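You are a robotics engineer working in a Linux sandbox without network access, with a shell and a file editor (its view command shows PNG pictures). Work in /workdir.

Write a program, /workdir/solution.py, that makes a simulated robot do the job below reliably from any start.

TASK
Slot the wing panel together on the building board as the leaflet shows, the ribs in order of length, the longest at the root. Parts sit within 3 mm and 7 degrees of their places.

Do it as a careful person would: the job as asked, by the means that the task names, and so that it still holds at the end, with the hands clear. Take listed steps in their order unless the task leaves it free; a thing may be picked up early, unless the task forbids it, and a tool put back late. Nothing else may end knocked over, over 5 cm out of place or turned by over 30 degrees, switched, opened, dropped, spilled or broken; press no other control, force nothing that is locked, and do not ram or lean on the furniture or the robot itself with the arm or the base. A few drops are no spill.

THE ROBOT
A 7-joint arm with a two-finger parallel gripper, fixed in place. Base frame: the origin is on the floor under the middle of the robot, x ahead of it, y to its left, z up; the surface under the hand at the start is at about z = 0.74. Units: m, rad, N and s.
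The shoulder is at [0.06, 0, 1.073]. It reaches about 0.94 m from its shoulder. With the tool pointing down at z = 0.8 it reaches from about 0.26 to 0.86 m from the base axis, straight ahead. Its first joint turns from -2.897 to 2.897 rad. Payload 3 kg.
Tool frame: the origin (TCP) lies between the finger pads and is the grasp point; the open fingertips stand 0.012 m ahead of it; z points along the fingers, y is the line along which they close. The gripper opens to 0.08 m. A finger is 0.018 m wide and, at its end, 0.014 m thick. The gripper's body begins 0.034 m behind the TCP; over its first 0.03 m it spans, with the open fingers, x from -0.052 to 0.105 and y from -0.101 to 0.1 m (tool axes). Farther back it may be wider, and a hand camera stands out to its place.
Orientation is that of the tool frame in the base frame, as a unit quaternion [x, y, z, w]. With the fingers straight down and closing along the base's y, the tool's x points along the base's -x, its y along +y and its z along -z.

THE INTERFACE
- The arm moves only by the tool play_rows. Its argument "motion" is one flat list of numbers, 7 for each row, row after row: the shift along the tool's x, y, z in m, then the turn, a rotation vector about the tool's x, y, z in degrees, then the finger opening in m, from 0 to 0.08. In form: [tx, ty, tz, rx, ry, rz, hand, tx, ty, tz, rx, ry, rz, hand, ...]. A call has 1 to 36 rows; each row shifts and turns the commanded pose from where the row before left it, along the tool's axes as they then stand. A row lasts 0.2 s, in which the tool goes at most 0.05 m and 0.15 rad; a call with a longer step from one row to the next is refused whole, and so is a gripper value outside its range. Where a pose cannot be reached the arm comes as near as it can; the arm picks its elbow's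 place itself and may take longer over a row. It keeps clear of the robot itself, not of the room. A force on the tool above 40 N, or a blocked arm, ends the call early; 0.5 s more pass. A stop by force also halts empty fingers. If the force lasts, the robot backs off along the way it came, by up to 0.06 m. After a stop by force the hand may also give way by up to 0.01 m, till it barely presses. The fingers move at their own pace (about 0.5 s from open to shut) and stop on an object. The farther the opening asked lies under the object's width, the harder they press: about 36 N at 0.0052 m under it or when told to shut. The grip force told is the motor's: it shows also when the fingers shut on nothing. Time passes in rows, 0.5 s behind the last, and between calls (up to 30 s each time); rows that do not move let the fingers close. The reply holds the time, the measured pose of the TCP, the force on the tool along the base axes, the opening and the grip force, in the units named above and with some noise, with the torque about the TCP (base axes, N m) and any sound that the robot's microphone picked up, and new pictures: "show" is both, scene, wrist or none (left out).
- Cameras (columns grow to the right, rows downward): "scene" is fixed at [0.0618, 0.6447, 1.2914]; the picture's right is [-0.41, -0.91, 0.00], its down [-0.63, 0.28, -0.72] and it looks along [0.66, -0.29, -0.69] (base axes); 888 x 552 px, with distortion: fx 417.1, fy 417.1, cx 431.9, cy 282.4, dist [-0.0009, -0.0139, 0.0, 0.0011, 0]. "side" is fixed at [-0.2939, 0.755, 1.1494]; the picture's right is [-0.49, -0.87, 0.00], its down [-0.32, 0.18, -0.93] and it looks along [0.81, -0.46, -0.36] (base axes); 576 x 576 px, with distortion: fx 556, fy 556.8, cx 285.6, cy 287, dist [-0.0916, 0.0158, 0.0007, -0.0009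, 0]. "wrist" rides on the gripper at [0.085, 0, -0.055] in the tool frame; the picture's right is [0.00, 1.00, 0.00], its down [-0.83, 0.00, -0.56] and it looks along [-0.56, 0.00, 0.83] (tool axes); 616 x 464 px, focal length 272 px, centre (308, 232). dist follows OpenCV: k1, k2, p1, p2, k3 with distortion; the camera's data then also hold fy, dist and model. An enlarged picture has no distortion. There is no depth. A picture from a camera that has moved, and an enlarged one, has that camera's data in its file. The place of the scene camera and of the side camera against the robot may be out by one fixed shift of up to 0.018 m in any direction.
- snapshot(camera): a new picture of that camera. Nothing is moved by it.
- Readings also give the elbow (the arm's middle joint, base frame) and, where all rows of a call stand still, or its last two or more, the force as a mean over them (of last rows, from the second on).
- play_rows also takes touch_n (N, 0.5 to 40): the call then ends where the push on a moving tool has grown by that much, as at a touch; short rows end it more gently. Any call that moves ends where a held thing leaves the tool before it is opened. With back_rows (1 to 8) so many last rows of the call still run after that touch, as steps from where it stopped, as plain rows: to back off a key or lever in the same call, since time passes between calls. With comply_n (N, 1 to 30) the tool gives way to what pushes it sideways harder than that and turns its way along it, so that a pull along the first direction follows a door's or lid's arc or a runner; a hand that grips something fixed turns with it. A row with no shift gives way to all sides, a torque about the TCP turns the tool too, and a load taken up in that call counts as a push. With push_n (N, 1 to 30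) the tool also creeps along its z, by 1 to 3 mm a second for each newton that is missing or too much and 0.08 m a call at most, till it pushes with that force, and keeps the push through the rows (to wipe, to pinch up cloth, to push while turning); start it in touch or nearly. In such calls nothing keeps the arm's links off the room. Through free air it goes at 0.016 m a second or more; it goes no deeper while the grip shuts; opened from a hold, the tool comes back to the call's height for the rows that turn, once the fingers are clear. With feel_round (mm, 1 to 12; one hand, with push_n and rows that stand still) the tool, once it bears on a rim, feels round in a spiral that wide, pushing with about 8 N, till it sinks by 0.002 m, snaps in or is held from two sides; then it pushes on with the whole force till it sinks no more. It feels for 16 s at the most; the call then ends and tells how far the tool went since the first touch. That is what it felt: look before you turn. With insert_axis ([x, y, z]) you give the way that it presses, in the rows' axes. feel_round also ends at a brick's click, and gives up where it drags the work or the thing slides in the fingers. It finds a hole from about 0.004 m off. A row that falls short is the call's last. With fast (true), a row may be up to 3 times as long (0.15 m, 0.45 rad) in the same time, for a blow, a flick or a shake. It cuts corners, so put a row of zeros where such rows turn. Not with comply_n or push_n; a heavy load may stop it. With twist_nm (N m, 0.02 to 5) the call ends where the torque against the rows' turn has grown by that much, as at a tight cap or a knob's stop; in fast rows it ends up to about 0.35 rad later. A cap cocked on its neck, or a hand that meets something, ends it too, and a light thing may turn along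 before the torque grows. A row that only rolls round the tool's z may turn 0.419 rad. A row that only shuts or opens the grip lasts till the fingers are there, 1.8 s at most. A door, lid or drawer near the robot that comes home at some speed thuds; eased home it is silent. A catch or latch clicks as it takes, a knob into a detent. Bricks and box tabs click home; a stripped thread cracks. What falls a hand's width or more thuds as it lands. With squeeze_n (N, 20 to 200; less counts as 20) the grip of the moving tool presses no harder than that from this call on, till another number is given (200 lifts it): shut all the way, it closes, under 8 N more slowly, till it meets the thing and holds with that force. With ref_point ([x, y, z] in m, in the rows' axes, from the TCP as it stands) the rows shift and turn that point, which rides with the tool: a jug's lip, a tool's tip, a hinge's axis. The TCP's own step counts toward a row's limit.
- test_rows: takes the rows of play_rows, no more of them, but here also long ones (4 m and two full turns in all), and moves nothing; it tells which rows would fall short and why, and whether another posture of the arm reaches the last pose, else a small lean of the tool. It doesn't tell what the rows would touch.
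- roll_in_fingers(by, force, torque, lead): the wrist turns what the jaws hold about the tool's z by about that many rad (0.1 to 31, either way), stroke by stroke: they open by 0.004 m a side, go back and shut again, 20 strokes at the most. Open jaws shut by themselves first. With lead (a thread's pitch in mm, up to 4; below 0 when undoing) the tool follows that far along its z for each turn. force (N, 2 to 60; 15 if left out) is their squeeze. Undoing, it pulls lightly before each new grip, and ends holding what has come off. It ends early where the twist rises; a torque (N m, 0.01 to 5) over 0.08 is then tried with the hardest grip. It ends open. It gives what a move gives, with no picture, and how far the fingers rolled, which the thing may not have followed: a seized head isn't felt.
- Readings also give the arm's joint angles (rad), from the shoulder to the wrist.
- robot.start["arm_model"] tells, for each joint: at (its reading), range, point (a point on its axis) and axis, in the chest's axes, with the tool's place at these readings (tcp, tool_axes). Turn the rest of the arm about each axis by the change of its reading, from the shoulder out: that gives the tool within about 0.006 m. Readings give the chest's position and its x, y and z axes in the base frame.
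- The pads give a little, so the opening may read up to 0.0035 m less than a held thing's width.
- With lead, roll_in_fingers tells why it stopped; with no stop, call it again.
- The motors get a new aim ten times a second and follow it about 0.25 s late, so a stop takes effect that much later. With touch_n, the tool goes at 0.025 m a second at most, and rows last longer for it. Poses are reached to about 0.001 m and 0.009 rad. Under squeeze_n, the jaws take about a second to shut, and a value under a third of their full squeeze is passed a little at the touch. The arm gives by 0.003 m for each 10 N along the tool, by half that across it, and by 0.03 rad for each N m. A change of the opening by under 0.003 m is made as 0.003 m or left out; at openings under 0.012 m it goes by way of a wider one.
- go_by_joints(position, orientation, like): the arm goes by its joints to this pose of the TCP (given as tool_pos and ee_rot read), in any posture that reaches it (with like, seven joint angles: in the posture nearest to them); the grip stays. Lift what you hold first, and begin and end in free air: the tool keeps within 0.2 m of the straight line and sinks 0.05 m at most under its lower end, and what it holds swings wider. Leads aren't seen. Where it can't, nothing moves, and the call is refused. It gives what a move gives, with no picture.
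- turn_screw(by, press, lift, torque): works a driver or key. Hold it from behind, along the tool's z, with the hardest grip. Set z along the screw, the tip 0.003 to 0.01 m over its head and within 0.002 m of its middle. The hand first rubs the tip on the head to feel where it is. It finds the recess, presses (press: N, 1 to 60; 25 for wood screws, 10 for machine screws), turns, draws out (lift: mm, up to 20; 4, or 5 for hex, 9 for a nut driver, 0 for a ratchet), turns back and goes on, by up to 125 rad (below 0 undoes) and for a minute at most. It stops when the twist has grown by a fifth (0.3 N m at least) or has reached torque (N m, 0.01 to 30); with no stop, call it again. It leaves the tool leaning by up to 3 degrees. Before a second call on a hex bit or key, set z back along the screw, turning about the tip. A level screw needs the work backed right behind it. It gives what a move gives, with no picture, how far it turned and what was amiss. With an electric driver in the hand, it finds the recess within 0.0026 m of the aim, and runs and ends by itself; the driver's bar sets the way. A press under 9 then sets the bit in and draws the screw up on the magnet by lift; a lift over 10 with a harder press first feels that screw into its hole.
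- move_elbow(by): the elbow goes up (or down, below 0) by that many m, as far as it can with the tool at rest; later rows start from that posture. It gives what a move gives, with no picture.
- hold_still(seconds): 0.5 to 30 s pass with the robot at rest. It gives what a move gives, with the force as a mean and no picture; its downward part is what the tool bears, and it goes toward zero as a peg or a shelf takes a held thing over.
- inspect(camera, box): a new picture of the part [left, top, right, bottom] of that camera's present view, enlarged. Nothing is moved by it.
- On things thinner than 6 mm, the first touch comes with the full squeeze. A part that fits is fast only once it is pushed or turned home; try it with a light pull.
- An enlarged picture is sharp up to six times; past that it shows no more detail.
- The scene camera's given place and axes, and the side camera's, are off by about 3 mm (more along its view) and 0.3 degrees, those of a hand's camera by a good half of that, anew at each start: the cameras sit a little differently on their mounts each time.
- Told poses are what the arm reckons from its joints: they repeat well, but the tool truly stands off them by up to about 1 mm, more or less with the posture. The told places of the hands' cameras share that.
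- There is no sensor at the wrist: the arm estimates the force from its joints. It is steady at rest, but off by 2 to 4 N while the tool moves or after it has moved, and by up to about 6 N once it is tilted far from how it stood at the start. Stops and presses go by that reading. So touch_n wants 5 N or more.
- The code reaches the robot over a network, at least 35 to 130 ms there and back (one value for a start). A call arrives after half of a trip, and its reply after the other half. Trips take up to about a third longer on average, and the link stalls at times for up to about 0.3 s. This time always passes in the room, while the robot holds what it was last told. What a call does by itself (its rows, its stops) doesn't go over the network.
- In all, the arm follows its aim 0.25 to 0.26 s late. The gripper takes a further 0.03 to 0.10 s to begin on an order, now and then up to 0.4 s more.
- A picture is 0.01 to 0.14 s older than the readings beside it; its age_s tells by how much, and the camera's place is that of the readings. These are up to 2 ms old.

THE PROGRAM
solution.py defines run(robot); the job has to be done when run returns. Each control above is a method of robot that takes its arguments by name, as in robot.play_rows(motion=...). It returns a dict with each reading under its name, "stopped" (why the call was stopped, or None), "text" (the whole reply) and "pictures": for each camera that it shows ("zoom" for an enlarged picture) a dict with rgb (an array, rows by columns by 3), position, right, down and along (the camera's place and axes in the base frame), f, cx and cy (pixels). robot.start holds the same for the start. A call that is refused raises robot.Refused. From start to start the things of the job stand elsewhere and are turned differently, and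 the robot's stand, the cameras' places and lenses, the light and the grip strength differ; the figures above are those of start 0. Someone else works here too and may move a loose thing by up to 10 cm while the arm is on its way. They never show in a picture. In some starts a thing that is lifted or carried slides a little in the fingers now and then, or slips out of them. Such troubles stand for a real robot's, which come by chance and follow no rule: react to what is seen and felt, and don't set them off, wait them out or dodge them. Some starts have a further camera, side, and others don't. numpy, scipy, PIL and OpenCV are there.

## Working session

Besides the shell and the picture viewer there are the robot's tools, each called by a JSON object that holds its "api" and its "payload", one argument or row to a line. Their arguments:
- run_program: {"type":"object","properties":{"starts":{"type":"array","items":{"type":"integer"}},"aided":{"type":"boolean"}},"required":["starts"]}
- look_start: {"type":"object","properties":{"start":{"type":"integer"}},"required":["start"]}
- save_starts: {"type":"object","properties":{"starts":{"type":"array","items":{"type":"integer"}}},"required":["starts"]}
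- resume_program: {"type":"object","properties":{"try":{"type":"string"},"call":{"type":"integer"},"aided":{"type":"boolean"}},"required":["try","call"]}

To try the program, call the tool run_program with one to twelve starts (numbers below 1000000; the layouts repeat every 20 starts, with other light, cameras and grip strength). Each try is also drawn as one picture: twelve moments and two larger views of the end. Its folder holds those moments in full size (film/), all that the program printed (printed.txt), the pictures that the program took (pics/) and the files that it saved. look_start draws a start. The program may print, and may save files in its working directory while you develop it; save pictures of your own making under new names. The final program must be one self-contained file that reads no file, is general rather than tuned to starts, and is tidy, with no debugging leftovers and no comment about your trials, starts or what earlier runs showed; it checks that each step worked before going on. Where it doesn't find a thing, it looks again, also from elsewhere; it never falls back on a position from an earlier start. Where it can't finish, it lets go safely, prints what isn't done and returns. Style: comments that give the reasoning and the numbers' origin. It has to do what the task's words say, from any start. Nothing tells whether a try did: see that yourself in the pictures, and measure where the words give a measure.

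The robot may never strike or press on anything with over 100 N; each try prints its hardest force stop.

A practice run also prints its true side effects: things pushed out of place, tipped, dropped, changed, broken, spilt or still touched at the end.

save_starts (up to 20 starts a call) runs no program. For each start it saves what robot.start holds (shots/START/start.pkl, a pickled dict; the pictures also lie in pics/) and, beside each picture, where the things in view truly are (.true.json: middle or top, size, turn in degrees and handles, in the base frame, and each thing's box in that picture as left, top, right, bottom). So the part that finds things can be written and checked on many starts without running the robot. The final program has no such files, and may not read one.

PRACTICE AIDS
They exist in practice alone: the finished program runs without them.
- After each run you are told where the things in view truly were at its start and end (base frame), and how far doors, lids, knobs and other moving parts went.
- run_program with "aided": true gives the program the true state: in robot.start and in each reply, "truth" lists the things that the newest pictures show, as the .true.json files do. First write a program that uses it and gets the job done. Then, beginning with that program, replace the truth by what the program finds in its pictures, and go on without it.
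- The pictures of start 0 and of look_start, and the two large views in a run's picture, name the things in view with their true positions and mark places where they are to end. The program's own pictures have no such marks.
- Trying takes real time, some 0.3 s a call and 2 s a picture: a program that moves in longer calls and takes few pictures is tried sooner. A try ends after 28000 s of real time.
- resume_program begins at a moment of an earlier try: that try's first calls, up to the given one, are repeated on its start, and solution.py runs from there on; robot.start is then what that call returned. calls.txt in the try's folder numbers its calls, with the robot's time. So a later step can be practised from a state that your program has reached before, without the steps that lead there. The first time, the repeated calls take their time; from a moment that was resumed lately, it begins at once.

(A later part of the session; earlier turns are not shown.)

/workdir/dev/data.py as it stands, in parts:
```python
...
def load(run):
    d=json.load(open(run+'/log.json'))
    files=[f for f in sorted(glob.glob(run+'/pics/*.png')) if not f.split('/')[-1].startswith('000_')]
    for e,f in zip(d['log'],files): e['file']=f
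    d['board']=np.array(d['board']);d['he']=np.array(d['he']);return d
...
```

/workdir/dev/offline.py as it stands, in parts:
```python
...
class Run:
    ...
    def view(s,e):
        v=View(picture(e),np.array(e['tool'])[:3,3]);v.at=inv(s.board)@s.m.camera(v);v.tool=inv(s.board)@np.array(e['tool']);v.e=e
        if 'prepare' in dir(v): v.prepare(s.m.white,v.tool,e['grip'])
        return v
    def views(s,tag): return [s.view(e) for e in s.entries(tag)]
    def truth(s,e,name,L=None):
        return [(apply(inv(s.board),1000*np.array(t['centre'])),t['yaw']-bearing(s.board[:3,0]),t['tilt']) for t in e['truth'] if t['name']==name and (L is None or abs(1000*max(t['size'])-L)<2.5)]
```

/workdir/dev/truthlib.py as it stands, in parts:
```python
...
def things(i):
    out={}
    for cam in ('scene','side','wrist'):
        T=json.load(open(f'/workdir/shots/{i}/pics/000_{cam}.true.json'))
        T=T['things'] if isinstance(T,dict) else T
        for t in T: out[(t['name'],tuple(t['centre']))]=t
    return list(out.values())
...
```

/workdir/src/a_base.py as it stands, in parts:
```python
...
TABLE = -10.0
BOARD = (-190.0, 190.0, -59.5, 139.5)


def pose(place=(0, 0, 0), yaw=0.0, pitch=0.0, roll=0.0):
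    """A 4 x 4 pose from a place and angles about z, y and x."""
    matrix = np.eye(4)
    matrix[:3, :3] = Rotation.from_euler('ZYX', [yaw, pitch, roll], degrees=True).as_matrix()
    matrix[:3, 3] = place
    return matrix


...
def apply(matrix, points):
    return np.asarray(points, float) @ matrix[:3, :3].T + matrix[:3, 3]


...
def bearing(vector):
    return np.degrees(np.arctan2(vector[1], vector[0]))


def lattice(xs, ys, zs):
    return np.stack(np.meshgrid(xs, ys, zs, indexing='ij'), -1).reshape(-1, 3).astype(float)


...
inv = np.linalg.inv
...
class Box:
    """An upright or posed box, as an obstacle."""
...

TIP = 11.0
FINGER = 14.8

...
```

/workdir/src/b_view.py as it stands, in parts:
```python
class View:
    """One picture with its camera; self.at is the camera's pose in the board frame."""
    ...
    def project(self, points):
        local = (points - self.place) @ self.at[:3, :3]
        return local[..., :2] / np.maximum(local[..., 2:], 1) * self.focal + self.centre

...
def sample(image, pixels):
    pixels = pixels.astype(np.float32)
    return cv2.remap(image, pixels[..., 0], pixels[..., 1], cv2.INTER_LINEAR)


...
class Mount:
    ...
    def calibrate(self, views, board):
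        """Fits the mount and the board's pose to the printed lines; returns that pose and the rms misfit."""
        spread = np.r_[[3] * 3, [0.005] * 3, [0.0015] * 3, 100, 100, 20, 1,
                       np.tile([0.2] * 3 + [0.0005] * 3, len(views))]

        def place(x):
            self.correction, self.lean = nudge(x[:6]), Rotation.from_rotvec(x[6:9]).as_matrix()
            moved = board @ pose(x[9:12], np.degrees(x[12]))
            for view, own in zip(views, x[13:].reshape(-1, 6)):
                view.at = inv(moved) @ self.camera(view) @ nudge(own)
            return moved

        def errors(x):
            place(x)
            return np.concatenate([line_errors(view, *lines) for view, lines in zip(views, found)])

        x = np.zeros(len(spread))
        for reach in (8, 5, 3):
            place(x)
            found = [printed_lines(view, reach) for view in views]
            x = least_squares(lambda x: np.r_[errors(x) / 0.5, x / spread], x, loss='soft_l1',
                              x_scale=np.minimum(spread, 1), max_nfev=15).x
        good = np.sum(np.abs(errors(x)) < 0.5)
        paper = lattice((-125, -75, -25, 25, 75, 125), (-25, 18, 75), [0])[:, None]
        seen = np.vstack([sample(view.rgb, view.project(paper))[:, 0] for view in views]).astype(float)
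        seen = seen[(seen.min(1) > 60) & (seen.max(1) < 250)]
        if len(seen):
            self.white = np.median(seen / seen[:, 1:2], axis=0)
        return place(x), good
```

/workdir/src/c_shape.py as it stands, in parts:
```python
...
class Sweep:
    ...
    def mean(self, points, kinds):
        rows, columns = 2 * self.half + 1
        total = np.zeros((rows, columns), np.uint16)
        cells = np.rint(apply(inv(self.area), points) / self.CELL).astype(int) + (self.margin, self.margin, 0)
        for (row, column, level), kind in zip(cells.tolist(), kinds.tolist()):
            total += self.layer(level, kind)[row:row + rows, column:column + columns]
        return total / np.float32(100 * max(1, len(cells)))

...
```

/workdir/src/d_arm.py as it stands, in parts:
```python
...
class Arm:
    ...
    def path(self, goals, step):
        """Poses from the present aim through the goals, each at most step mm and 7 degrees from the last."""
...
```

```bash
cd /workdir && cat dev/collect.py dev/data.py dev/offline.py dev/parts.py dev/mont.py dev/truthlib.py; cat /tmp/t4.py
```

```text
# ---------------------------------------------------------------- dev only: truth-driven data collection
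import json, time
CAMERA=np.array([[0,-0.8281,-0.5606,85],[1,0,0,0],[0,-0.5606,0.8281,-55],[0,0,0,1.]])
class View:
    def __init__(s,p):
        s.rgb=p['rgb'];s.told=pose(1000*np.array(p['position']))
        s.told[:3,:3]=Rotation.from_matrix(np.column_stack([p['right'],p['down'],p['along']])).as_matrix()
        s.f=p['f'];s.c=np.array([p['cx'],p['cy']])-.5;s.at=s.told
    def project(s,P):
        d=(P-s.at[:3,3])@s.at[:3,:3];return d[...,:2]/np.maximum(d[...,2:],1)*s.f+s.c
    def back(s,uv,z=0):
        d=np.c_[(uv-s.c)/s.f,np.ones(len(uv))]@s.at[:3,:3].T
        return s.at[:3,3]+d*((z-s.at[2,3])/d[:,2])[:,None]
RIBX=[-148.63,-98.99,-49.39,0.2,49.77,99.09,148.77]
PLAN=np.array([(0,RIBX[k],y) for k in range(7) for y in np.arange(-34,104-7*k,4) if min(abs(y),abs(y-36))>5]+
  [(1,x,y) for y in (0.6,35.94,-40.45) for x in np.arange(-110,110,5) if abs((x+25)%50-25)>6])
def find_lines(c,half):
    g=c.rgb[...,0].astype(np.float32);S=PLAN
    P=np.c_[S[:,1:3],np.zeros(len(S))];n=np.eye(3)[S[:,0].astype(int)];s=np.linspace(-half,half,41)
    uv=c.project(P[:,None]+s[None,:,None]*n[:,None]).astype(np.float32);h,w=g.shape
    ok=((uv>1).all((1,2)))&(uv[...,0]<w-2).all(1)&(uv[...,1]<h-2).all(1)
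    v=cv2.remap(g,uv[...,0],uv[...,1],cv2.INTER_LINEAR)
    l=v[:,:3].mean(1);r=v[:,-3:].mean(1)
    d=1-v/np.maximum(l[:,None]+(r-l)[:,None]*np.linspace(0,1,41),1)
    ok&=(np.abs(l-r)<0.05*(l+r))&(d.max(1)>0.15)&(l>70)
    d=np.clip(d-0.3*d.max(1,keepdims=True),0,None);W=np.maximum(d.sum(1),1e-9);m=(d*s).sum(1)/W
    ok&=np.sqrt((d*(s-m[:,None])**2).sum(1)/W)<1.2
    return S[ok],c.project(P+m[:,None]*n)[ok]
def line_err(c,S,uv):
    i=np.arange(len(S));a=S[:,0].astype(int);return c.back(uv)[i,a]-S[i,1+a]
class Dev:
    def __init__(s,robot):
        s.r=robot;s.a=Arm(robot);s.he=np.eye(4);s.truth=robot.start['truth'];s.log=[];s.f=open('log.txt','w')
        r1=[t for t in s.truth if t['name']=='wing rib' and t['size'][0]>0.15][0]
        s.a.board=pose([1000*r1['centre'][0],1000*r1['centre'][1],751.5],r1['yaw']-90)@pose([-316,-14,0]);s.seen={}
        play=s.a.play
        def p2(rows,**k):
            ok=play(rows,**k);t=s.a.reply
            if not ok and 'touch_n' not in k or (not ok and 'touch' not in str(t['stopped'])): s.say('STOP',t['clock'],str(t['stopped'])[:150])
            for l in t['text'].split('\n'):
                if 'sound' in l or 'hear' in l: s.say('SOUND',t['clock'],l[:100])
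            return ok
        s.a.play=p2
    def say(s,*a): print(*a,flush=True);print(*a,file=s.f,flush=True)
    def note(s,*a): print(*a,file=s.f,flush=True)
    def snap(s,tag,box=None):
        r=s.r.snapshot(camera='wrist') if box is None else s.r.inspect(camera='wrist',box=box)
        p=r['pictures']['wrist' if box is None else 'zoom'];s.truth=r.get('truth') or [];s.a.reply=r if 'tool_pos' in r else s.a.reply
        v=View(p);v.at=inv(s.a.board)@v.told@s.he
        s.log.append(dict(tag=tag,told=v.told.tolist(),f=v.f,c=v.c.tolist(),tool=s.a.told().tolist(),grip=s.a.width,truth=s.truth,box=box,q=s.a.reply['joint angles']))
        json.dump(dict(board=s.a.board.tolist(),he=s.he.tolist(),log=s.log),open('log.json','w'))
        for t in s.truth:
            k=(t['name'],round(max(t['size'][:2]),3))
            if t['name']=='wing servo': continue
            c=apply(inv(s.a.board),1000*np.array(t['centre'])+(0,0,1.5))
            if k in s.seen and k!=getattr(s,'cur',None) and norm(c-s.seen[k])>4: s.say('MOVED',k,np.round(s.seen[k]),np.round(c),t['tilt'],tag,s.a.reply['clock'])
            s.seen[k]=c
        return v
    def view_from(s,cam,heading,pitch=0):
        T=tool_pose((0,0,0),heading,pitch);T[:3,3]=np.array(cam)-T[:3,:3]@CAMERA[:3,3];return T
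    def free(s,T):
        P=apply(T,np.vstack([HAND,finger_points(80)]));return (240+0.49*(P[:,2]+10)-P[:,1]).min()
    def travel(s,T,still=1):
        now=s.a.tool;way=[]
        if now[2,3]<80: way.append(raised(now,85-now[2,3]))
        if T[2,3]<80: way.append(raised(T,85-T[2,3]))
        return s.a.go(*way,T,still=still)
    def look(s,tag,C,yaw,half,side,height,off):
        C=np.array([C[0],C[1],0.]);cam=C-off*direction(side)+(0,0,height)
        for _ in range(60):
            h=bearing(C-cam);m=s.a.easy_heading(cam);h=m+np.clip((h-m+180)%360-180,-135,135)
            T=s.view_from(cam,h)
            if s.a.slack(T)<25: cam+=10*unit((s.a.shoulder-cam)*(1,1,0))
            elif s.free(T)<10: cam[1]-=10
            elif norm((T[:3,3]-s.a.shoulder)[:2])<270: cam-=10*unit((s.a.shoulder-cam)*(1,1,0))
            else: break
        s.a.opening=80;s.travel(T)
        at=s.a.tool@CAMERA;d=(Box(-half[0],half[0],-half[1],half[1],-10,30,pose(C,yaw)).corners()-at[:3,3])@at[:3,:3]
        uv=d[:,:2]/d[:,2:]*272+(308,232);lo=np.maximum(uv.min(0),0);hi=np.minimum(uv.max(0),(616,464))
        return s.snap(tag,[int(v) for v in (*lo,*hi)])
    def station(s,tag,C,yaw,half):
        big=half[0]>150
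        sides=sorted((yaw-90,yaw+90),key=lambda a:abs((a-s.a.numbers(s.a.tool)[3]+180)%360-180))
        return [s.look(tag,C,yaw,half,a,250 if big else 200,130 if big else 150) for a in sides]
    def calib(s):
        V=[]
        for cam,h,p in (((0,-60,300),90,0),((-300,-80,300),90,0),((-200,30,220),0,0),((-100,-67,115),90,0),((100,-67,115),90,0),((200,30,220),180,0),((300,-80,300),90,0),((0,20,260),90,28)):
            s.travel(s.view_from(cam,h,p),still=2);V.append(s.snap('cal'))
        B=s.a.board;n=len(V)
        def place(x):
            b=inv(B@pose(x[6:9],np.degrees(x[9])));he=nudge(x[:6])
            for i,v in enumerate(V): v.at=b@v.told@he@nudge(x[10+6*i:16+6*i])
        x=np.zeros(10+6*n);sig=np.r_[2,2,3,.005,.005,.005,100,100,1,1,np.tile([.3,.3,.3,.0007,.0007,.0007],n)]
        for half in (7,5,3):
            place(x);M=[find_lines(v,half) for v in V]
            def res(x):
                place(x);return np.concatenate([line_err(v,*m)/0.5 for v,m in zip(V,M)]+[x/sig])
            x=least_squares(res,x,loss='soft_l1',x_scale=np.minimum(sig,1)).x
        s.note('cal',np.round(x[:10]*[1,1,1,1e3,1e3,1e3,1,1,1,1e3],2),[len(m[0]) for m in M],np.round(x[10:].reshape(-1,6)*[1,1,1,1e3,1e3,1e3],2))
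        s.he=nudge(x[:6]);s.a.board=B@pose(x[6:9],np.degrees(x[9]));s.seen={}
    def things(s,name,L=None):
        out=[]
        for t in s.truth:
            if t['name']==name and (L is None or abs(max(t['size'])*1000-L)<2.5):
                out.append((apply(inv(s.a.board),1000*np.array(t['centre'])+(0,0,s.a.board[2,3]-750)),t['yaw']-bearing(s.a.board[:3,0]),t['tilt']))
        return out
    def tell(s,name,L):
        T=s.things(name,L);t=s.a.tool
        if not T: return 'unseen'
        c,y,tl=min(T,key=lambda q:norm(q[0]-t[:3,3]));return '[%s t%s g%.1f]'%(' '.join('%.1f'%v for v in apply(inv(t),c)),tl,s.a.width)
    def transfer(s,tag,name,L,at,G,w,target,clear,half):
        a=s.a;pick=at@G;put=target@G;s.cur=(name,round((L or 330)/1000,3))
        a.opening=w+5
        s.travel(raised(pick,40),still=2);s.snap(tag+'_above')
        if not a.go(pick,step=10,touch_n=10) and a.tool[2,3]>pick[2,3]+3: s.say(tag,'blocked on the way down',np.round(a.tool[:3,3]-pick[:3,3],1))
        a.grip(0);s.snap(tag+'_grip');l1=s.tell(name,L);t0=a.reply['clock']
        ok=a.go(raised(pick,20),step=10) and s.travel(raised(put,clear+6)) and a.go(raised(put,clear))
        s.snap(tag+'_hover');l2=s.tell(name,L)
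        if not ok or a.width<1:
            s.say(tag,'LOST',t0,np.round(a.tool[:3,3]),[(np.round(c),round(y),t) for c,y,t in s.things(name,L)]);a.grip(40)
            s.station(tag+'_lost',a.tool[:3,3],90,(140,140));s.say([(np.round(c),round(y),t) for c,y,t in s.things(name,L)]);return
        a.go(raised(put,-1),step=4,touch_n=8);e=a.tool[:3,3]-put[:3,3];l3=str(np.round(e,1))+str(np.round(a.reply['force']))
        if e[2]>1.5:
            a.go(raised(put,-1),step=2,touch_n=10);e=a.tool[:3,3]-put[:3,3];l3+=' again'+str(np.round(e,1))+str(np.round(a.reply['force']))
        if e[2]>1.5:
            a.play(a.rest(3),push_n=12,feel_round=3);a.trim(1);l3+=' felt'+str(np.round(a.tool[:3,3]-put[:3,3],1));s.note(a.reply['text'])
        s.snap(tag+'_seat');l3+=s.tell(name,L)
        a.grip(max(w+4,8));a.go(raised(a.tool,30),step=15)
        s.station(tag+'_done',target[:3,3]+target[:3,0]*(25 if L and L>100 else 0),bearing(target[:3,0]),half)
        T=s.things(name,L);c,y,tl=min(T,key=lambda q:norm(q[0]-target[:3,3])) if T else (np.zeros(3),0,-1)
        s.note(tag,l1,l2,l3,'END',np.round(c,1),round(y),tl,np.round(a.reply['joint angles'],1));s.cur=None
        return c
def run(robot):
    j=Dev(robot);a=j.a;j.calib()
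    j.station('S_strips',(-300,100),90,(210,120));j.station('S_front',(296,10),90,(130,100));j.station('S_rear',(296,185),90,(110,80))
    def strip(tag,name,w,h,tip,Y,Z,ang,off,clear):
        c=j.seen.get((name,0.33),(-300,100,0));j.station(tag+'_loose',c,90,(185,45))
        if not j.things(name): j.say('unseen',name);return
        c,y,tl=j.things(name)[0]
        j.transfer(tag,name,None,pose(c-(0,0,h/2),y%180),tool_pose((-off,0,tip+TIP),0),w,pose((0,Y,Z),180+ang),clear,(180,30))
    strip('te','trailing edge',16,8,1.5,98.9,0,-8,0,15)
    strip('main','main spar',3,19,6,0,0,0,0,18)
    strip('low','low spar',3,15,5,36,0,0,0,18)
    for k,L in enumerate((152,144,138,130,124,116,109)):
        c=j.seen.get(('wing rib',L/1000),(296,100,0));j.station('rib%d_loose'%k,c,90,(95,35))
        if not j.things('wing rib',L): j.say('unseen',L);continue
        c,y,tl=j.things('wing rib',L)[0];at=pose(c,y%180)@pose((41.7-(152.1-7.03*k)/2,0,-13.5))
        for p in (0,-8,-14,-20):
            G=tool_pose((18,0,23),0,p)
            if a.slack(at@G)>20: break
        j.transfer('rib%d'%k,'wing rib',L,at,G,3,pose((-150+50*k,0,0),90),25,(90,25))
    SV=[]
    for e in j.log[:8]:
        j.truth=e['truth']
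        for t in j.things('wing servo'):
            if all(norm(t[0]-u[0])>10 for u in SV): SV.append(t)
    for X,(c,y,tl) in zip((-75,75),SV):
        j.station('servo_loose',c,y+90,(45,45))
        T=j.things('wing servo')
        if not T: j.say('servo gone',c);continue
        c2,y,tl=min(T,key=lambda t:norm(t[0]-c))
        if norm(c2-c)>4: j.say('MOVED servo',c,c2)
        at=pose(c2-(0,0,15.2),y+90);G=tool_pose((0,0,25),0)
        if not a.reaches(at@G) or j.free(at@G)<-35: j.say('servo skipped',np.round(c2),round(y+90),round(a.slack(at@G)),round(j.free(at@G)));continue
        j.transfer('servo','wing servo',None,at,G,13,pose((X,18,0),90),25,(40,40))
    strip('le','leading edge',10,10,1,-37,4,0,25,22)
    strip('carbon','carbon spar',6,6,0,0,21.2,0,25,15)
    j.station('end',(0,35),0,(190,95));j.station('end',(0,35),90,(100,180))
    print('clock',a.reply['clock'])
import json,glob,sys,numpy as np
from PIL import Image
def load(run):
    d=json.load(open(run+'/log.json'))
    files=[f for f in sorted(glob.glob(run+'/pics/*.png')) if not f.split('/')[-1].startswith('000_')]
    for e,f in zip(d['log'],files): e['file']=f
    d['board']=np.array(d['board']);d['he']=np.array(d['he']);return d
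def picture(e):
    t=np.array(e['told'])
    return dict(rgb=np.array(Image.open(e['file']).convert('RGB')),position=t[:3,3]/1000,right=t[:3,0],down=t[:3,1],along=t[:3,2],f=e['f'],cx=e['c'][0]+.5,cy=e['c'][1]+.5)
RUNS=sorted(glob.glob('/workdir/runs/009_*'),key=lambda r:int(r.split('start')[1]))
import sys,pickle,os;sys.path[:0]=['/workdir/dev','/workdir']
from data import *
np.set_printoptions(precision=2,suppress=True,linewidth=200)
src=''.join(open(f).read() for f in sorted(glob.glob('/workdir/src/[a-c]*.py')))
exec(compile(src,'src','exec'))
CAMERA=np.array([[0,-0.8269,-0.5623,85],[1,0,0,0],[0,-0.5623,0.8269,-55],[0,0,0,1.]])
class Run:
    def __init__(s,r):
        s.name=r.split('start')[1];s.d=load(r);s.log=s.d['log'];s.m=Mount(CAMERA);c=r+'/cal.pkl'
        if os.path.exists(c): s.board,s.m.__dict__=pickle.load(open(c,'rb'))
        else:
            s.board,g=s.m.calibrate([View(picture(e),np.array(e['tool'])[:3,3]) for e in s.log[:8]],shifted(s.d['board'],(0,0,-2)));pickle.dump((s.board,s.m.__dict__),open(c,'wb'))
    def entries(s,tag): return [e for e in s.log if e['tag']==tag]
    def view(s,e):
        v=View(picture(e),np.array(e['tool'])[:3,3]);v.at=inv(s.board)@s.m.camera(v);v.tool=inv(s.board)@np.array(e['tool']);v.e=e
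        if 'prepare' in dir(v): v.prepare(s.m.white,v.tool,e['grip'])
        return v
    def views(s,tag): return [s.view(e) for e in s.entries(tag)]
    def truth(s,e,name,L=None):
        return [(apply(inv(s.board),1000*np.array(t['centre'])),t['yaw']-bearing(s.board[:3,0]),t['tilt']) for t in e['truth'] if t['name']==name and (L is None or abs(1000*max(t['size'])-L)<2.5)]
from offline import *
RL=(152,144,138,130,124,116,109)
SH={'te':('trailing edge',None,strip_shape(16,8,'cream')),'main':('main spar',None,spar_shape(19,9,'brown')),'low':('low spar',None,spar_shape(15,7,'cream')),
 'le':('leading edge',None,strip_shape(10,10,'red')),'carbon':('carbon spar',None,strip_shape(6,6,'black')),'servo':('wing servo',None,servo_shape())}
for k in range(7): SH['rib%d'%k]=('wing rib',RL[k],rib_shape(110.4-7.03*k))
def true_pose(r,V,tag):
    name,L,sh=SH[tag];T=[t for v in V for t in r.truth(v.e,name,L)]
    if not T: return None
    mid=np.mean([v.back(np.array([[308.,232]]),5)[0] for v in V],0)
    c,y,tl=min(T,key=lambda t:norm(t[0]-mid))
    if tl>10: return None
    y=y+90 if tag=='servo' else y%180
    return pose(c,y)@pose(-sh.middle)
def draw(v,sh,at,im=None,col=(255,255,0),k=1):
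    im=cv2.resize(v.rgb,None,fx=k,fy=k) if im is None else im
    for p in (v.project(apply(at,sh.points[sh.shown_edges(v,at)]))+.5)*k-.5: cv2.circle(im,(int(p[0]*16),int(p[1]*16)),10,col,-1,cv2.LINE_AA,4)
    return im
import sys
from PIL import Image, ImageDraw
def mont(files,out,cols=2,rot=0,scale=1.0):
    ims=[Image.open(f).convert('RGB') for f in files]
    if rot: ims=[i.rotate(rot) for i in ims]
    if scale!=1: ims=[i.resize((int(i.width*scale),int(i.height*scale)),Image.LANCZOS) for i in ims]
    w=max(i.width for i in ims);h=max(i.height for i in ims)
    W=Image.new('RGB',(w*cols,h*((len(ims)+cols-1)//cols)))
    for k,(i,f) in enumerate(zip(ims,files)):
        W.paste(i,((k%cols)*w,(k//cols)*h)); ImageDraw.Draw(W).text(((k%cols)*w+3,(k//cols)*h+3),f.split('/')[-1],fill=(255,255,0))
    W.save(out)
if __name__=='__main__':
    mont(sys.argv[5:],sys.argv[1],int(sys.argv[2]),int(sys.argv[3]),float(sys.argv[4]))
import json,glob,numpy as np,pickle
from scipy.spatial.transform import Rotation as Rot
def rz(a): return Rot.from_euler('z',a,degrees=True).as_matrix()
def things(i):
    out={}
    for cam in ('scene','side','wrist'):
        T=json.load(open(f'/workdir/shots/{i}/pics/000_{cam}.true.json'))
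        T=T['things'] if isinstance(T,dict) else T
        for t in T: out[(t['name'],tuple(t['centre']))]=t
    return list(out.values())
def board(T):
    r1=[t for t in T if t['name']=='wing rib' and max(t['size'])>0.15][0]
    BR=rz(r1['yaw']-90);return BR,np.array([*r1['centre'][:2],0.75])-BR@[0.316,0.014,0],r1['yaw']-90
import sys,time,collections;sys.path.insert(0,'/workdir/dev')
from parts import *
def starts(sh,C,yaws,rests): return [pose((C[0],C[1],z+sh.middle[2]),y,p)@pose(-sh.middle) for y in yaws for z,p in rests]
N=collections.defaultdict(list)
for rn in RUNS[int(sys.argv[1])::2]:
    r=Run(rn)
    for st,C,half in (('S_strips',(-300,100),(55,120)),('carbon_loose',(-300,100),(55,120)),('rib6_loose',(290,120),(100,70)),('end',(0,30),(90,60))):
        V=r.views(st)[:2];yaw0=0 if st=='end' else 90
        S=[Sweep(v,pose((*C,0),yaw0),half,170) for v in V]
        for tag in ('te','main','low','le','carbon','rib0','rib6','servo'):
            sh=SH[tag][2];big=sh.radius>100
            H=search(sh,S,starts(sh,C,np.arange(0,360,15) if tag=='servo' else yaw0+np.arange(-9,9.1,1 if big else 3),((-2,0),(-10,0))),5)
            T=[t[0] for v in V for t in r.truth(v.e,SH[tag][0])]
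            for h in H:
                f=refine(sh,V,h,(5,5,3,2,2,5));m=apply(f,sh.middle)
                if all(np.abs(apply(inv(f),t)-sh.middle)[1]>8 or abs((apply(inv(f),t)-sh.middle)[0])>sh.radius for t in T): N[tag].append((*agreement(sh,V,f),st,r.name,m.round()))
for k,v in N.items():
    v.sort(key=lambda q:-q[0]-.5*q[1]);print(k,len(v),*['%d/%d %s %s %s;'%(100*a,100*b,c[:6],d,e) for a,b,c,d,e in v[:4]])
```

View /workdir/start0/pics/000_scene.png

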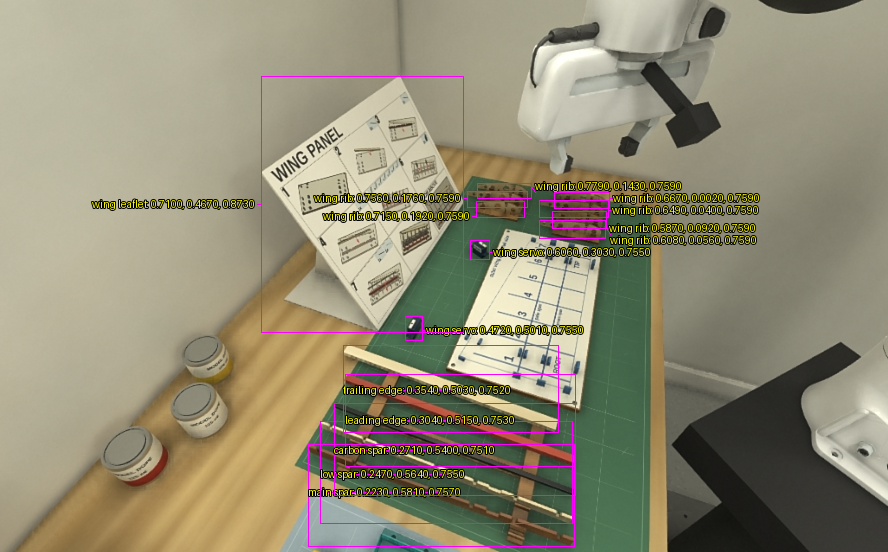

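```bash
cd /workdir && python3 dev/mont.py /tmp/w.png 5 0 0.5 $(for i in $(seq 0 19); do echo shots/$i/pics/000_wrist.png; done) && python3 dev/mont.py /tmp/s.png 4 0 0.45 $(for i in $(seq 0 19); do echo shots/$i/pics/000_scene.png; done); python3 -c "
import pickle
s=pickle.load(open('shots/0/start.pkl','rb'));print(s.keys());print({k:{kk:vv for kk,vv in v.items() if kk!='rgb'} for k,v in s['pictures'].items()})"
```

```text
dict_keys(['stopped', 'text', 'clock', 'tool_pos', 'ee_rot', 'force', 'torque', 'grip_width', 'gripper_force', 'joint angles', 'elbow', 'chest position', 'chest axes', 'pictures', 'arm_model'])
{'scene': {'position': array([0.0618, 0.6447, 1.2914]), 'right': array([-0.4077, -0.9131,  0.    ]), 'down': array([-0.632 ,  0.2822, -0.7218]), 'along': array([ 0.6591, -0.2943, -0.6921]), 'f': 417.1, 'cx': 431.9, 'cy': 282.4, 'fy': 417.1, 'dist': array([-0.0009, -0.0139,  0.    ,  0.0011,  0.    ]), 'model': 'radial', 'age_s': 0.045}, 'wrist': {'position': array([0.2814, 0.316 , 1.1289]), 'right': array([-1.e-04,  1.e+00,  3.e-04]), 'down': array([ 8.271e-01, -1.000e-04,  5.621e-01]), 'along': array([ 5.621e-01,  3.000e-04, -8.271e-01]), 'f': 271.9, 'cx': 308.0, 'cy': 232.0, 'age_s': 0.056}, 'side': {'position': array([-0.2939,  0.755 ,  1.1494]), 'right': array([-0.4946, -0.8691,  0.    ]), 'down': array([-0.3155,  0.1796, -0.9318]), 'along': array([ 0.8098, -0.4609, -0.363 ]), 'f': 556.0, 'cx': 285.6, 'cy': 287.0, 'fy': 556.8, 'dist': array([-0.0916,  0.0158,  0.0007, -0.0009,  0.    ]), 'model': 'radial', 'age_s': 0.043}}
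```

View /tmp/w.png

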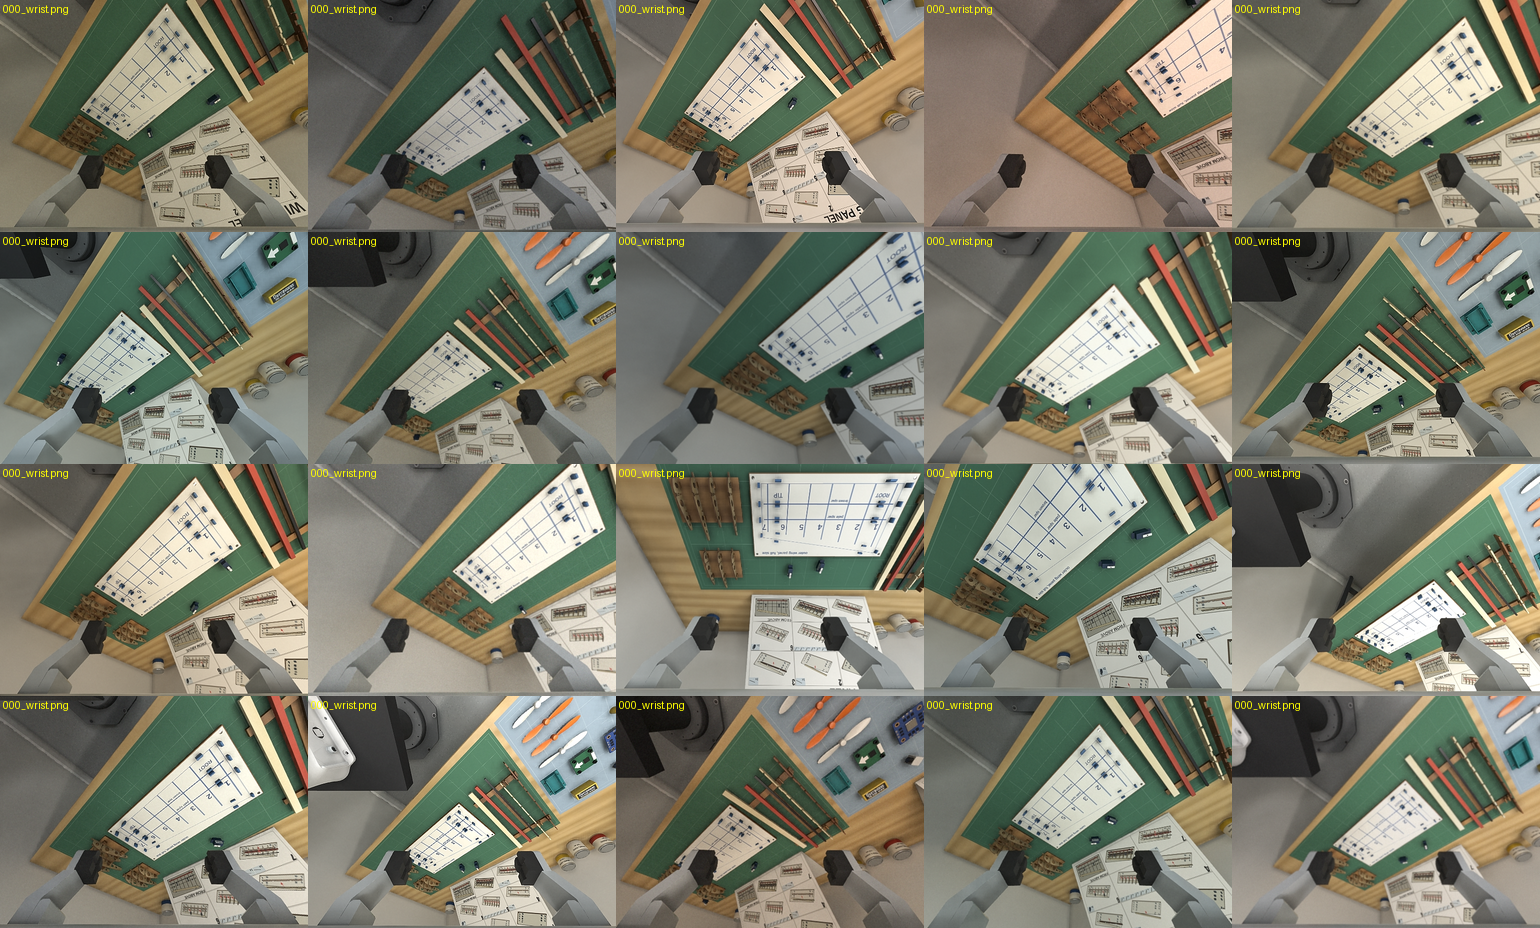

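View /tmp/s.png

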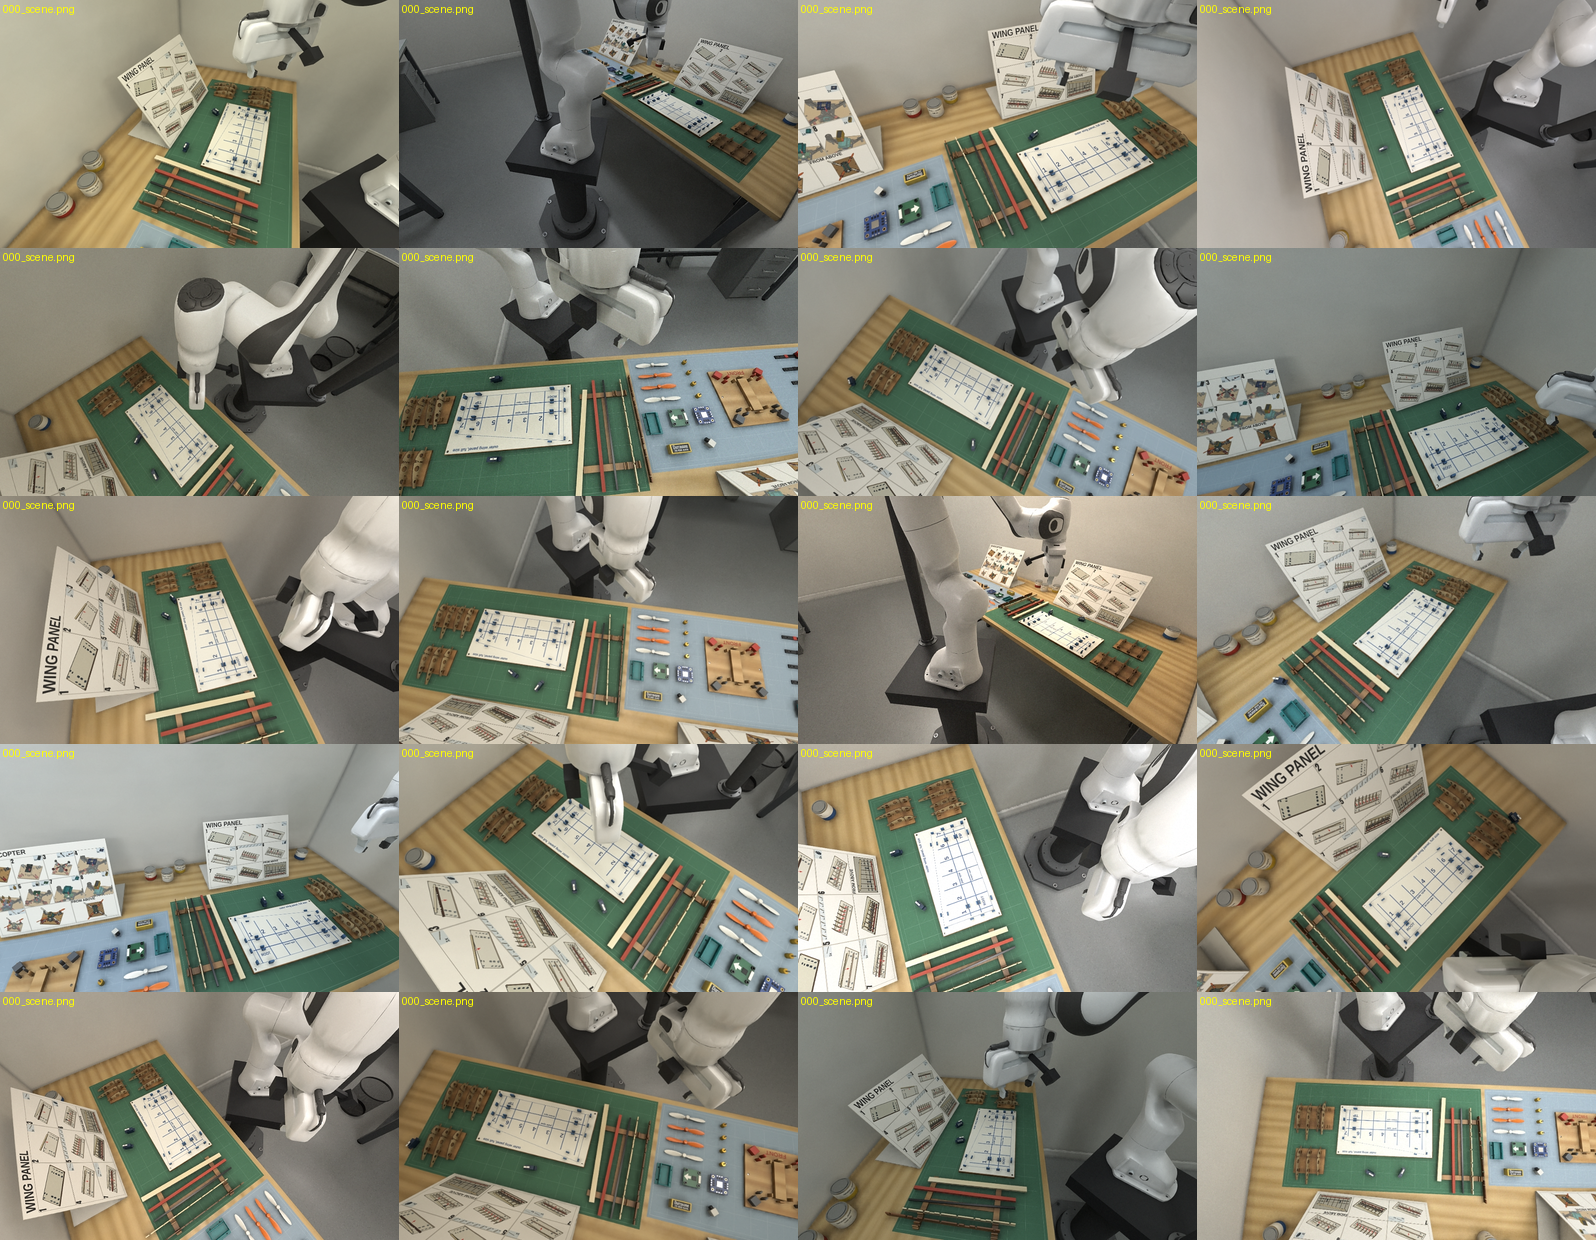

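```bash
cd /workdir && cat >> src/b_view.py <<'EOF'


def from_above(view, image, xs, ys, height):
    """A map of the view laid onto a level plane, with x down its rows and y along them."""
    return sample(np.float32(image), view.project(lattice(xs, ys, [height])).reshape(len(xs), len(ys), 2))


def paper(view):
    """Where the picture is white: even the weakest colour is near its brightest."""
    weakest = cv2.blur(view.rgb.min(2), (3, 3))
    return weakest > 0.68 * np.percentile(weakest, 98)


def rough_board(views, shoulder):
    """The pose in the base frame of the best white rectangle of the board's size with green mat round it."""
    xs, ys = np.arange(-500, 1100, 4), np.arange(-1100, 1100, 4)
    white = sum(from_above(view, paper(view), xs, ys, BOARD_HEIGHT) for view in views)
    green = sum(from_above(view, view.rgb[..., 1] > 1.15 * view.rgb[..., 0], xs, ys, BOARD_HEIGHT) for view in views)
    middle, half = (BOARD.low + BOARD.high) / 2, (BOARD.high - BOARD.low) / 2
    around = np.arange(-240, 241, 4)
    best, board = -1, None
    for yaw in range(0, 180, 2):
        outside = (np.abs(apply(pose(yaw=-yaw), lattice(around, around, [0]))) - half)[:, :2].max(1)
        outside = outside.reshape(len(around), -1)
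        inner, ring = np.float32(outside < 0), np.float32((outside > 0) & (outside < 20))
        scores = cv2.filter2D(white, -1, inner / inner.sum()) * cv2.filter2D(green, -1, ring / ring.sum())
        row, column = np.unravel_index(scores.argmax(), scores.shape)
        if scores.max() > best:
            best, board = scores.max(), pose((xs[row], ys[column], BOARD_HEIGHT), yaw)
    if apply(inv(board), shoulder)[1] > 0:
        board = board @ pose(yaw=180)
    return board @ pose((0, -middle[1], 0))


def leaflet_foot(view):
    """The middle and direction of the leaflet's lower edge as a pose, or None. That edge stands on the table,
    so it is where the white begins behind the board."""
    xs, ys = np.arange(-400, 400, 2.0), np.arange(170, 480, 1.0)
    white = cv2.erode(from_above(view, paper(view), xs, ys, TABLE), np.ones((1, 7))) > 0.5
    feet = np.c_[xs, ys[white.argmax(1)] - 3][white.any(1)]
    best = feet[:0]
    for slope in np.arange(-0.4, 0.4, 0.01):
        heights = feet[:, 1] - slope * feet[:, 0]
        near = np.abs(heights - heights[:, None]) < 3
        if len(feet) and near.sum(1).max() > len(best):
            best = feet[near[near.sum(1).argmax()]]
    if len(best) < 100:
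        return None
    slope, height = np.polyfit(*best.T, 1)
    middle = np.percentile(best[:, 0], (2, 98)).mean()
    return pose((middle, height + slope * middle, TABLE), np.degrees(np.arctan(slope)))
EOF
python3 - <<'EOF'
import re
p='/workdir/src/a_base.py';s=open(p).read()
s=s.replace("BOARD = (-190.0, 190.0, -59.5, 139.5)\n","BOARD_HEIGHT = 750.0\n")
s=s.replace("TIP = 11.0\n","BOARD = Box(-190, 190, -59.5, 139.5, TABLE, 0)\nTIP = 11.0\n")
open(p,'w').write(s)
p='/workdir/src/b_view.py';s=open(p).read()
s=s.replace("        paper = lattice((-125","        blank = lattice((-125").replace("view.project(paper))","view.project(blank))")
open(p,'w').write(s)
EOF
cat > /tmp/t5.py <<'EOF'
import sys,time;sys.path.insert(0,'/workdir/dev')
from parts import *
import truthlib as tl
for i in range(20):
    s=pickle.load(open(f'/workdir/shots/{i}/start.pkl','rb'));BR,B,yaw=tl.board(tl.things(i));Bt=pose(1000*B,yaw)
    out=[]
    for cams in (('wrist',),('scene',),('wrist','scene')):
        t=time.time();b=rough_board([View(s['pictures'][c]) for c in cams],np.array([60,0,1073.]));e=inv(Bt)@b
        out.append('%5.0f %5.0f %5.1f'%(e[0,3],e[1,3],bearing(e[:3,0])))
    print(i,' | '.join(out),'%.1fs'%(time.time()-t),s['pictures']['scene']['dist'],s['pictures']['scene']['model'])
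for rn in RUNS:
    r=Run(rn);V=r.views('cal');T=[t for e in r.log[:8] for t in r.truth(e,'wing leaflet')][0]
    print(r.name,T[0].round(),round(T[1]%180,1),[None if f is None else (f[:2,3].round().tolist(),round(bearing(f[:3,0]),1)) for f in (leaflet_foot(V[0]),leaflet_foot(V[7]))])
EOF
python3 /tmp/t5.py
```

```text
0     3     2  -1.0 |    18    -1  -1.0 |    15     2  -1.0 1.4s [-0.   -0.01  0.    0.    0.  ] radial
1     1     1  -1.0 |    -3     1   1.0 |    -0     4   1.0 1.5s [-0.   -0.01  0.    0.    0.  ] radial
2    -1    -3   1.0 |    13     5   1.0 |    10     2   1.0 1.4s [-0.   -0.01  0.    0.    0.  ] radial
3   168   -25 -15.0 |     1   -12   1.0 |     4    -9   1.0 1.4s [-0.   -0.01  0.    0.    0.  ] radial
4    -1    -2  -1.0 |    -4    -5  -1.0 |    -1    -2  -1.0 1.3s [-0.   -0.01  0.    0.    0.  ] radial
5    -1     2   1.0 |    -0     5  -1.0 |    -0     5  -1.0 1.5s [-0.   -0.01  0.    0.    0.  ] radial
6    -4     5  -1.0 |     1   -12  -1.0 |     1    -6  -1.0 1.4s [-0.   -0.01  0.    0.    0.  ] radial
7     3     3  -1.0 |   -11     0  -1.0 |    -5     0  -1.0 1.4s [-0.   -0.01  0.    0.    0.  ] radial
8     1     0  -1.0 |     6     0  -1.0 |     1     0  -1.0 1.4s [-0.   -0.01  0.    0.    0.  ] radial
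9    -4    -6  -1.0 |    10     2  -1.0 |     6     2   1.0 1.4s [-0.   -0.01  0.    0.    0.  ] radial
10     3     5   1.0 |    -3    11   1.0 |    -0     8   1.0 1.4s [-0.   -0.01  0.    0.    0.  ] radial
11     5     3   1.0 |     6     6  -1.0 |     6     6  -1.0 1.6s [-0.   -0.01  0.    0.    0.  ] radial
12     2     5  -0.0 |    -6     1  -0.0 |    -2     5  -0.0 1.5s [-0.   -0.01  0.    0.    0.  ] radial
13    -1     4  -1.0 |    -8    -4   1.0 |    -6     4  -1.0 1.4s [-0.   -0.01  0.    0.    0.  ] radial
14     2    -1   1.0 |     5     7   1.0 |     2     4   1.0 1.3s [-0.   -0.01  0.    0.    0.  ] radial
15     3     2  -1.0 |    -0     5  -1.0 |     3     2  -1.0 1.5s [-0.   -0.01  0.    0.    0.  ] radial
16    -5    -1  -1.0 |    20   -15  -1.0 |     1    -7  -1.0 1.5s [-0.   -0.01  0.    0.    0.  ] radial
17    -6    -1  -1.0 |     4    -9   1.0 |     1    -6   1.0 1.4s [-0.   -0.01  0.    0.    0.  ] radial
18    -3    -1   1.0 |   -10    -6  -1.0 |    -7    -3  -1.0 1.3s [-0.   -0.01  0.    0.    0.  ] radial
19     4     5  -1.0 |    -9     2   1.0 |    -1     5  -1.0 1.4s [-0.   -0.01  0.    0.    0.  ] radial
6 [ 97. 385. 123.] 179.9 [([74.0, 298.0], np.float64(-0.2)), None]
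9 [-17. 376. 122.] 179.0 [([9.0, 288.0], np.float64(-0.6)), ([10.0, 287.0], np.float64(-0.6))]
10 [  0. 384. 123.] 177.0 [([-28.0, 298.0], np.float64(-2.4)), None]
11 [ 12. 403. 123.] 178.0 [([3.0, 315.0], np.float64(-2.1)), ([11.0, 302.0], np.float64(-0.1))]
13 [-42. 393. 123.] 176.0 [([-10.0, 303.0], np.float64(-3.5)), None]
14 [-50. 394. 123.] 178.0 [([-14.0, 305.0], np.float64(-2.0)), None]
15 [ 45. 363. 123.] 176.2 [None, ([-27.0, 277.0], np.float64(-4.0))]
16 [ 33. 395. 123.] 176.9 [([27.0, 307.0], np.float64(-2.8)), None]
17 [  2. 351. 123.] 0.1 [([-15.0, 264.0], np.float64(0.7)), ([-12.0, 262.0], np.float64(0.5))]
18 [ 25. 363. 123.] 176.0 [([18.0, 274.0], np.float64(-4.2)), ([-5.0, 274.0], np.float64(-4.1))]
19 [ 44. 390. 123.] 177.0 [([30.0, 304.0], np.float64(-2.7)), None]
20 [ 56. 359. 123.] 178.1 [([14.0, 273.0], np.float64(-1.5)), ([6.0, 271.0], np.float64(-1.9))]
```

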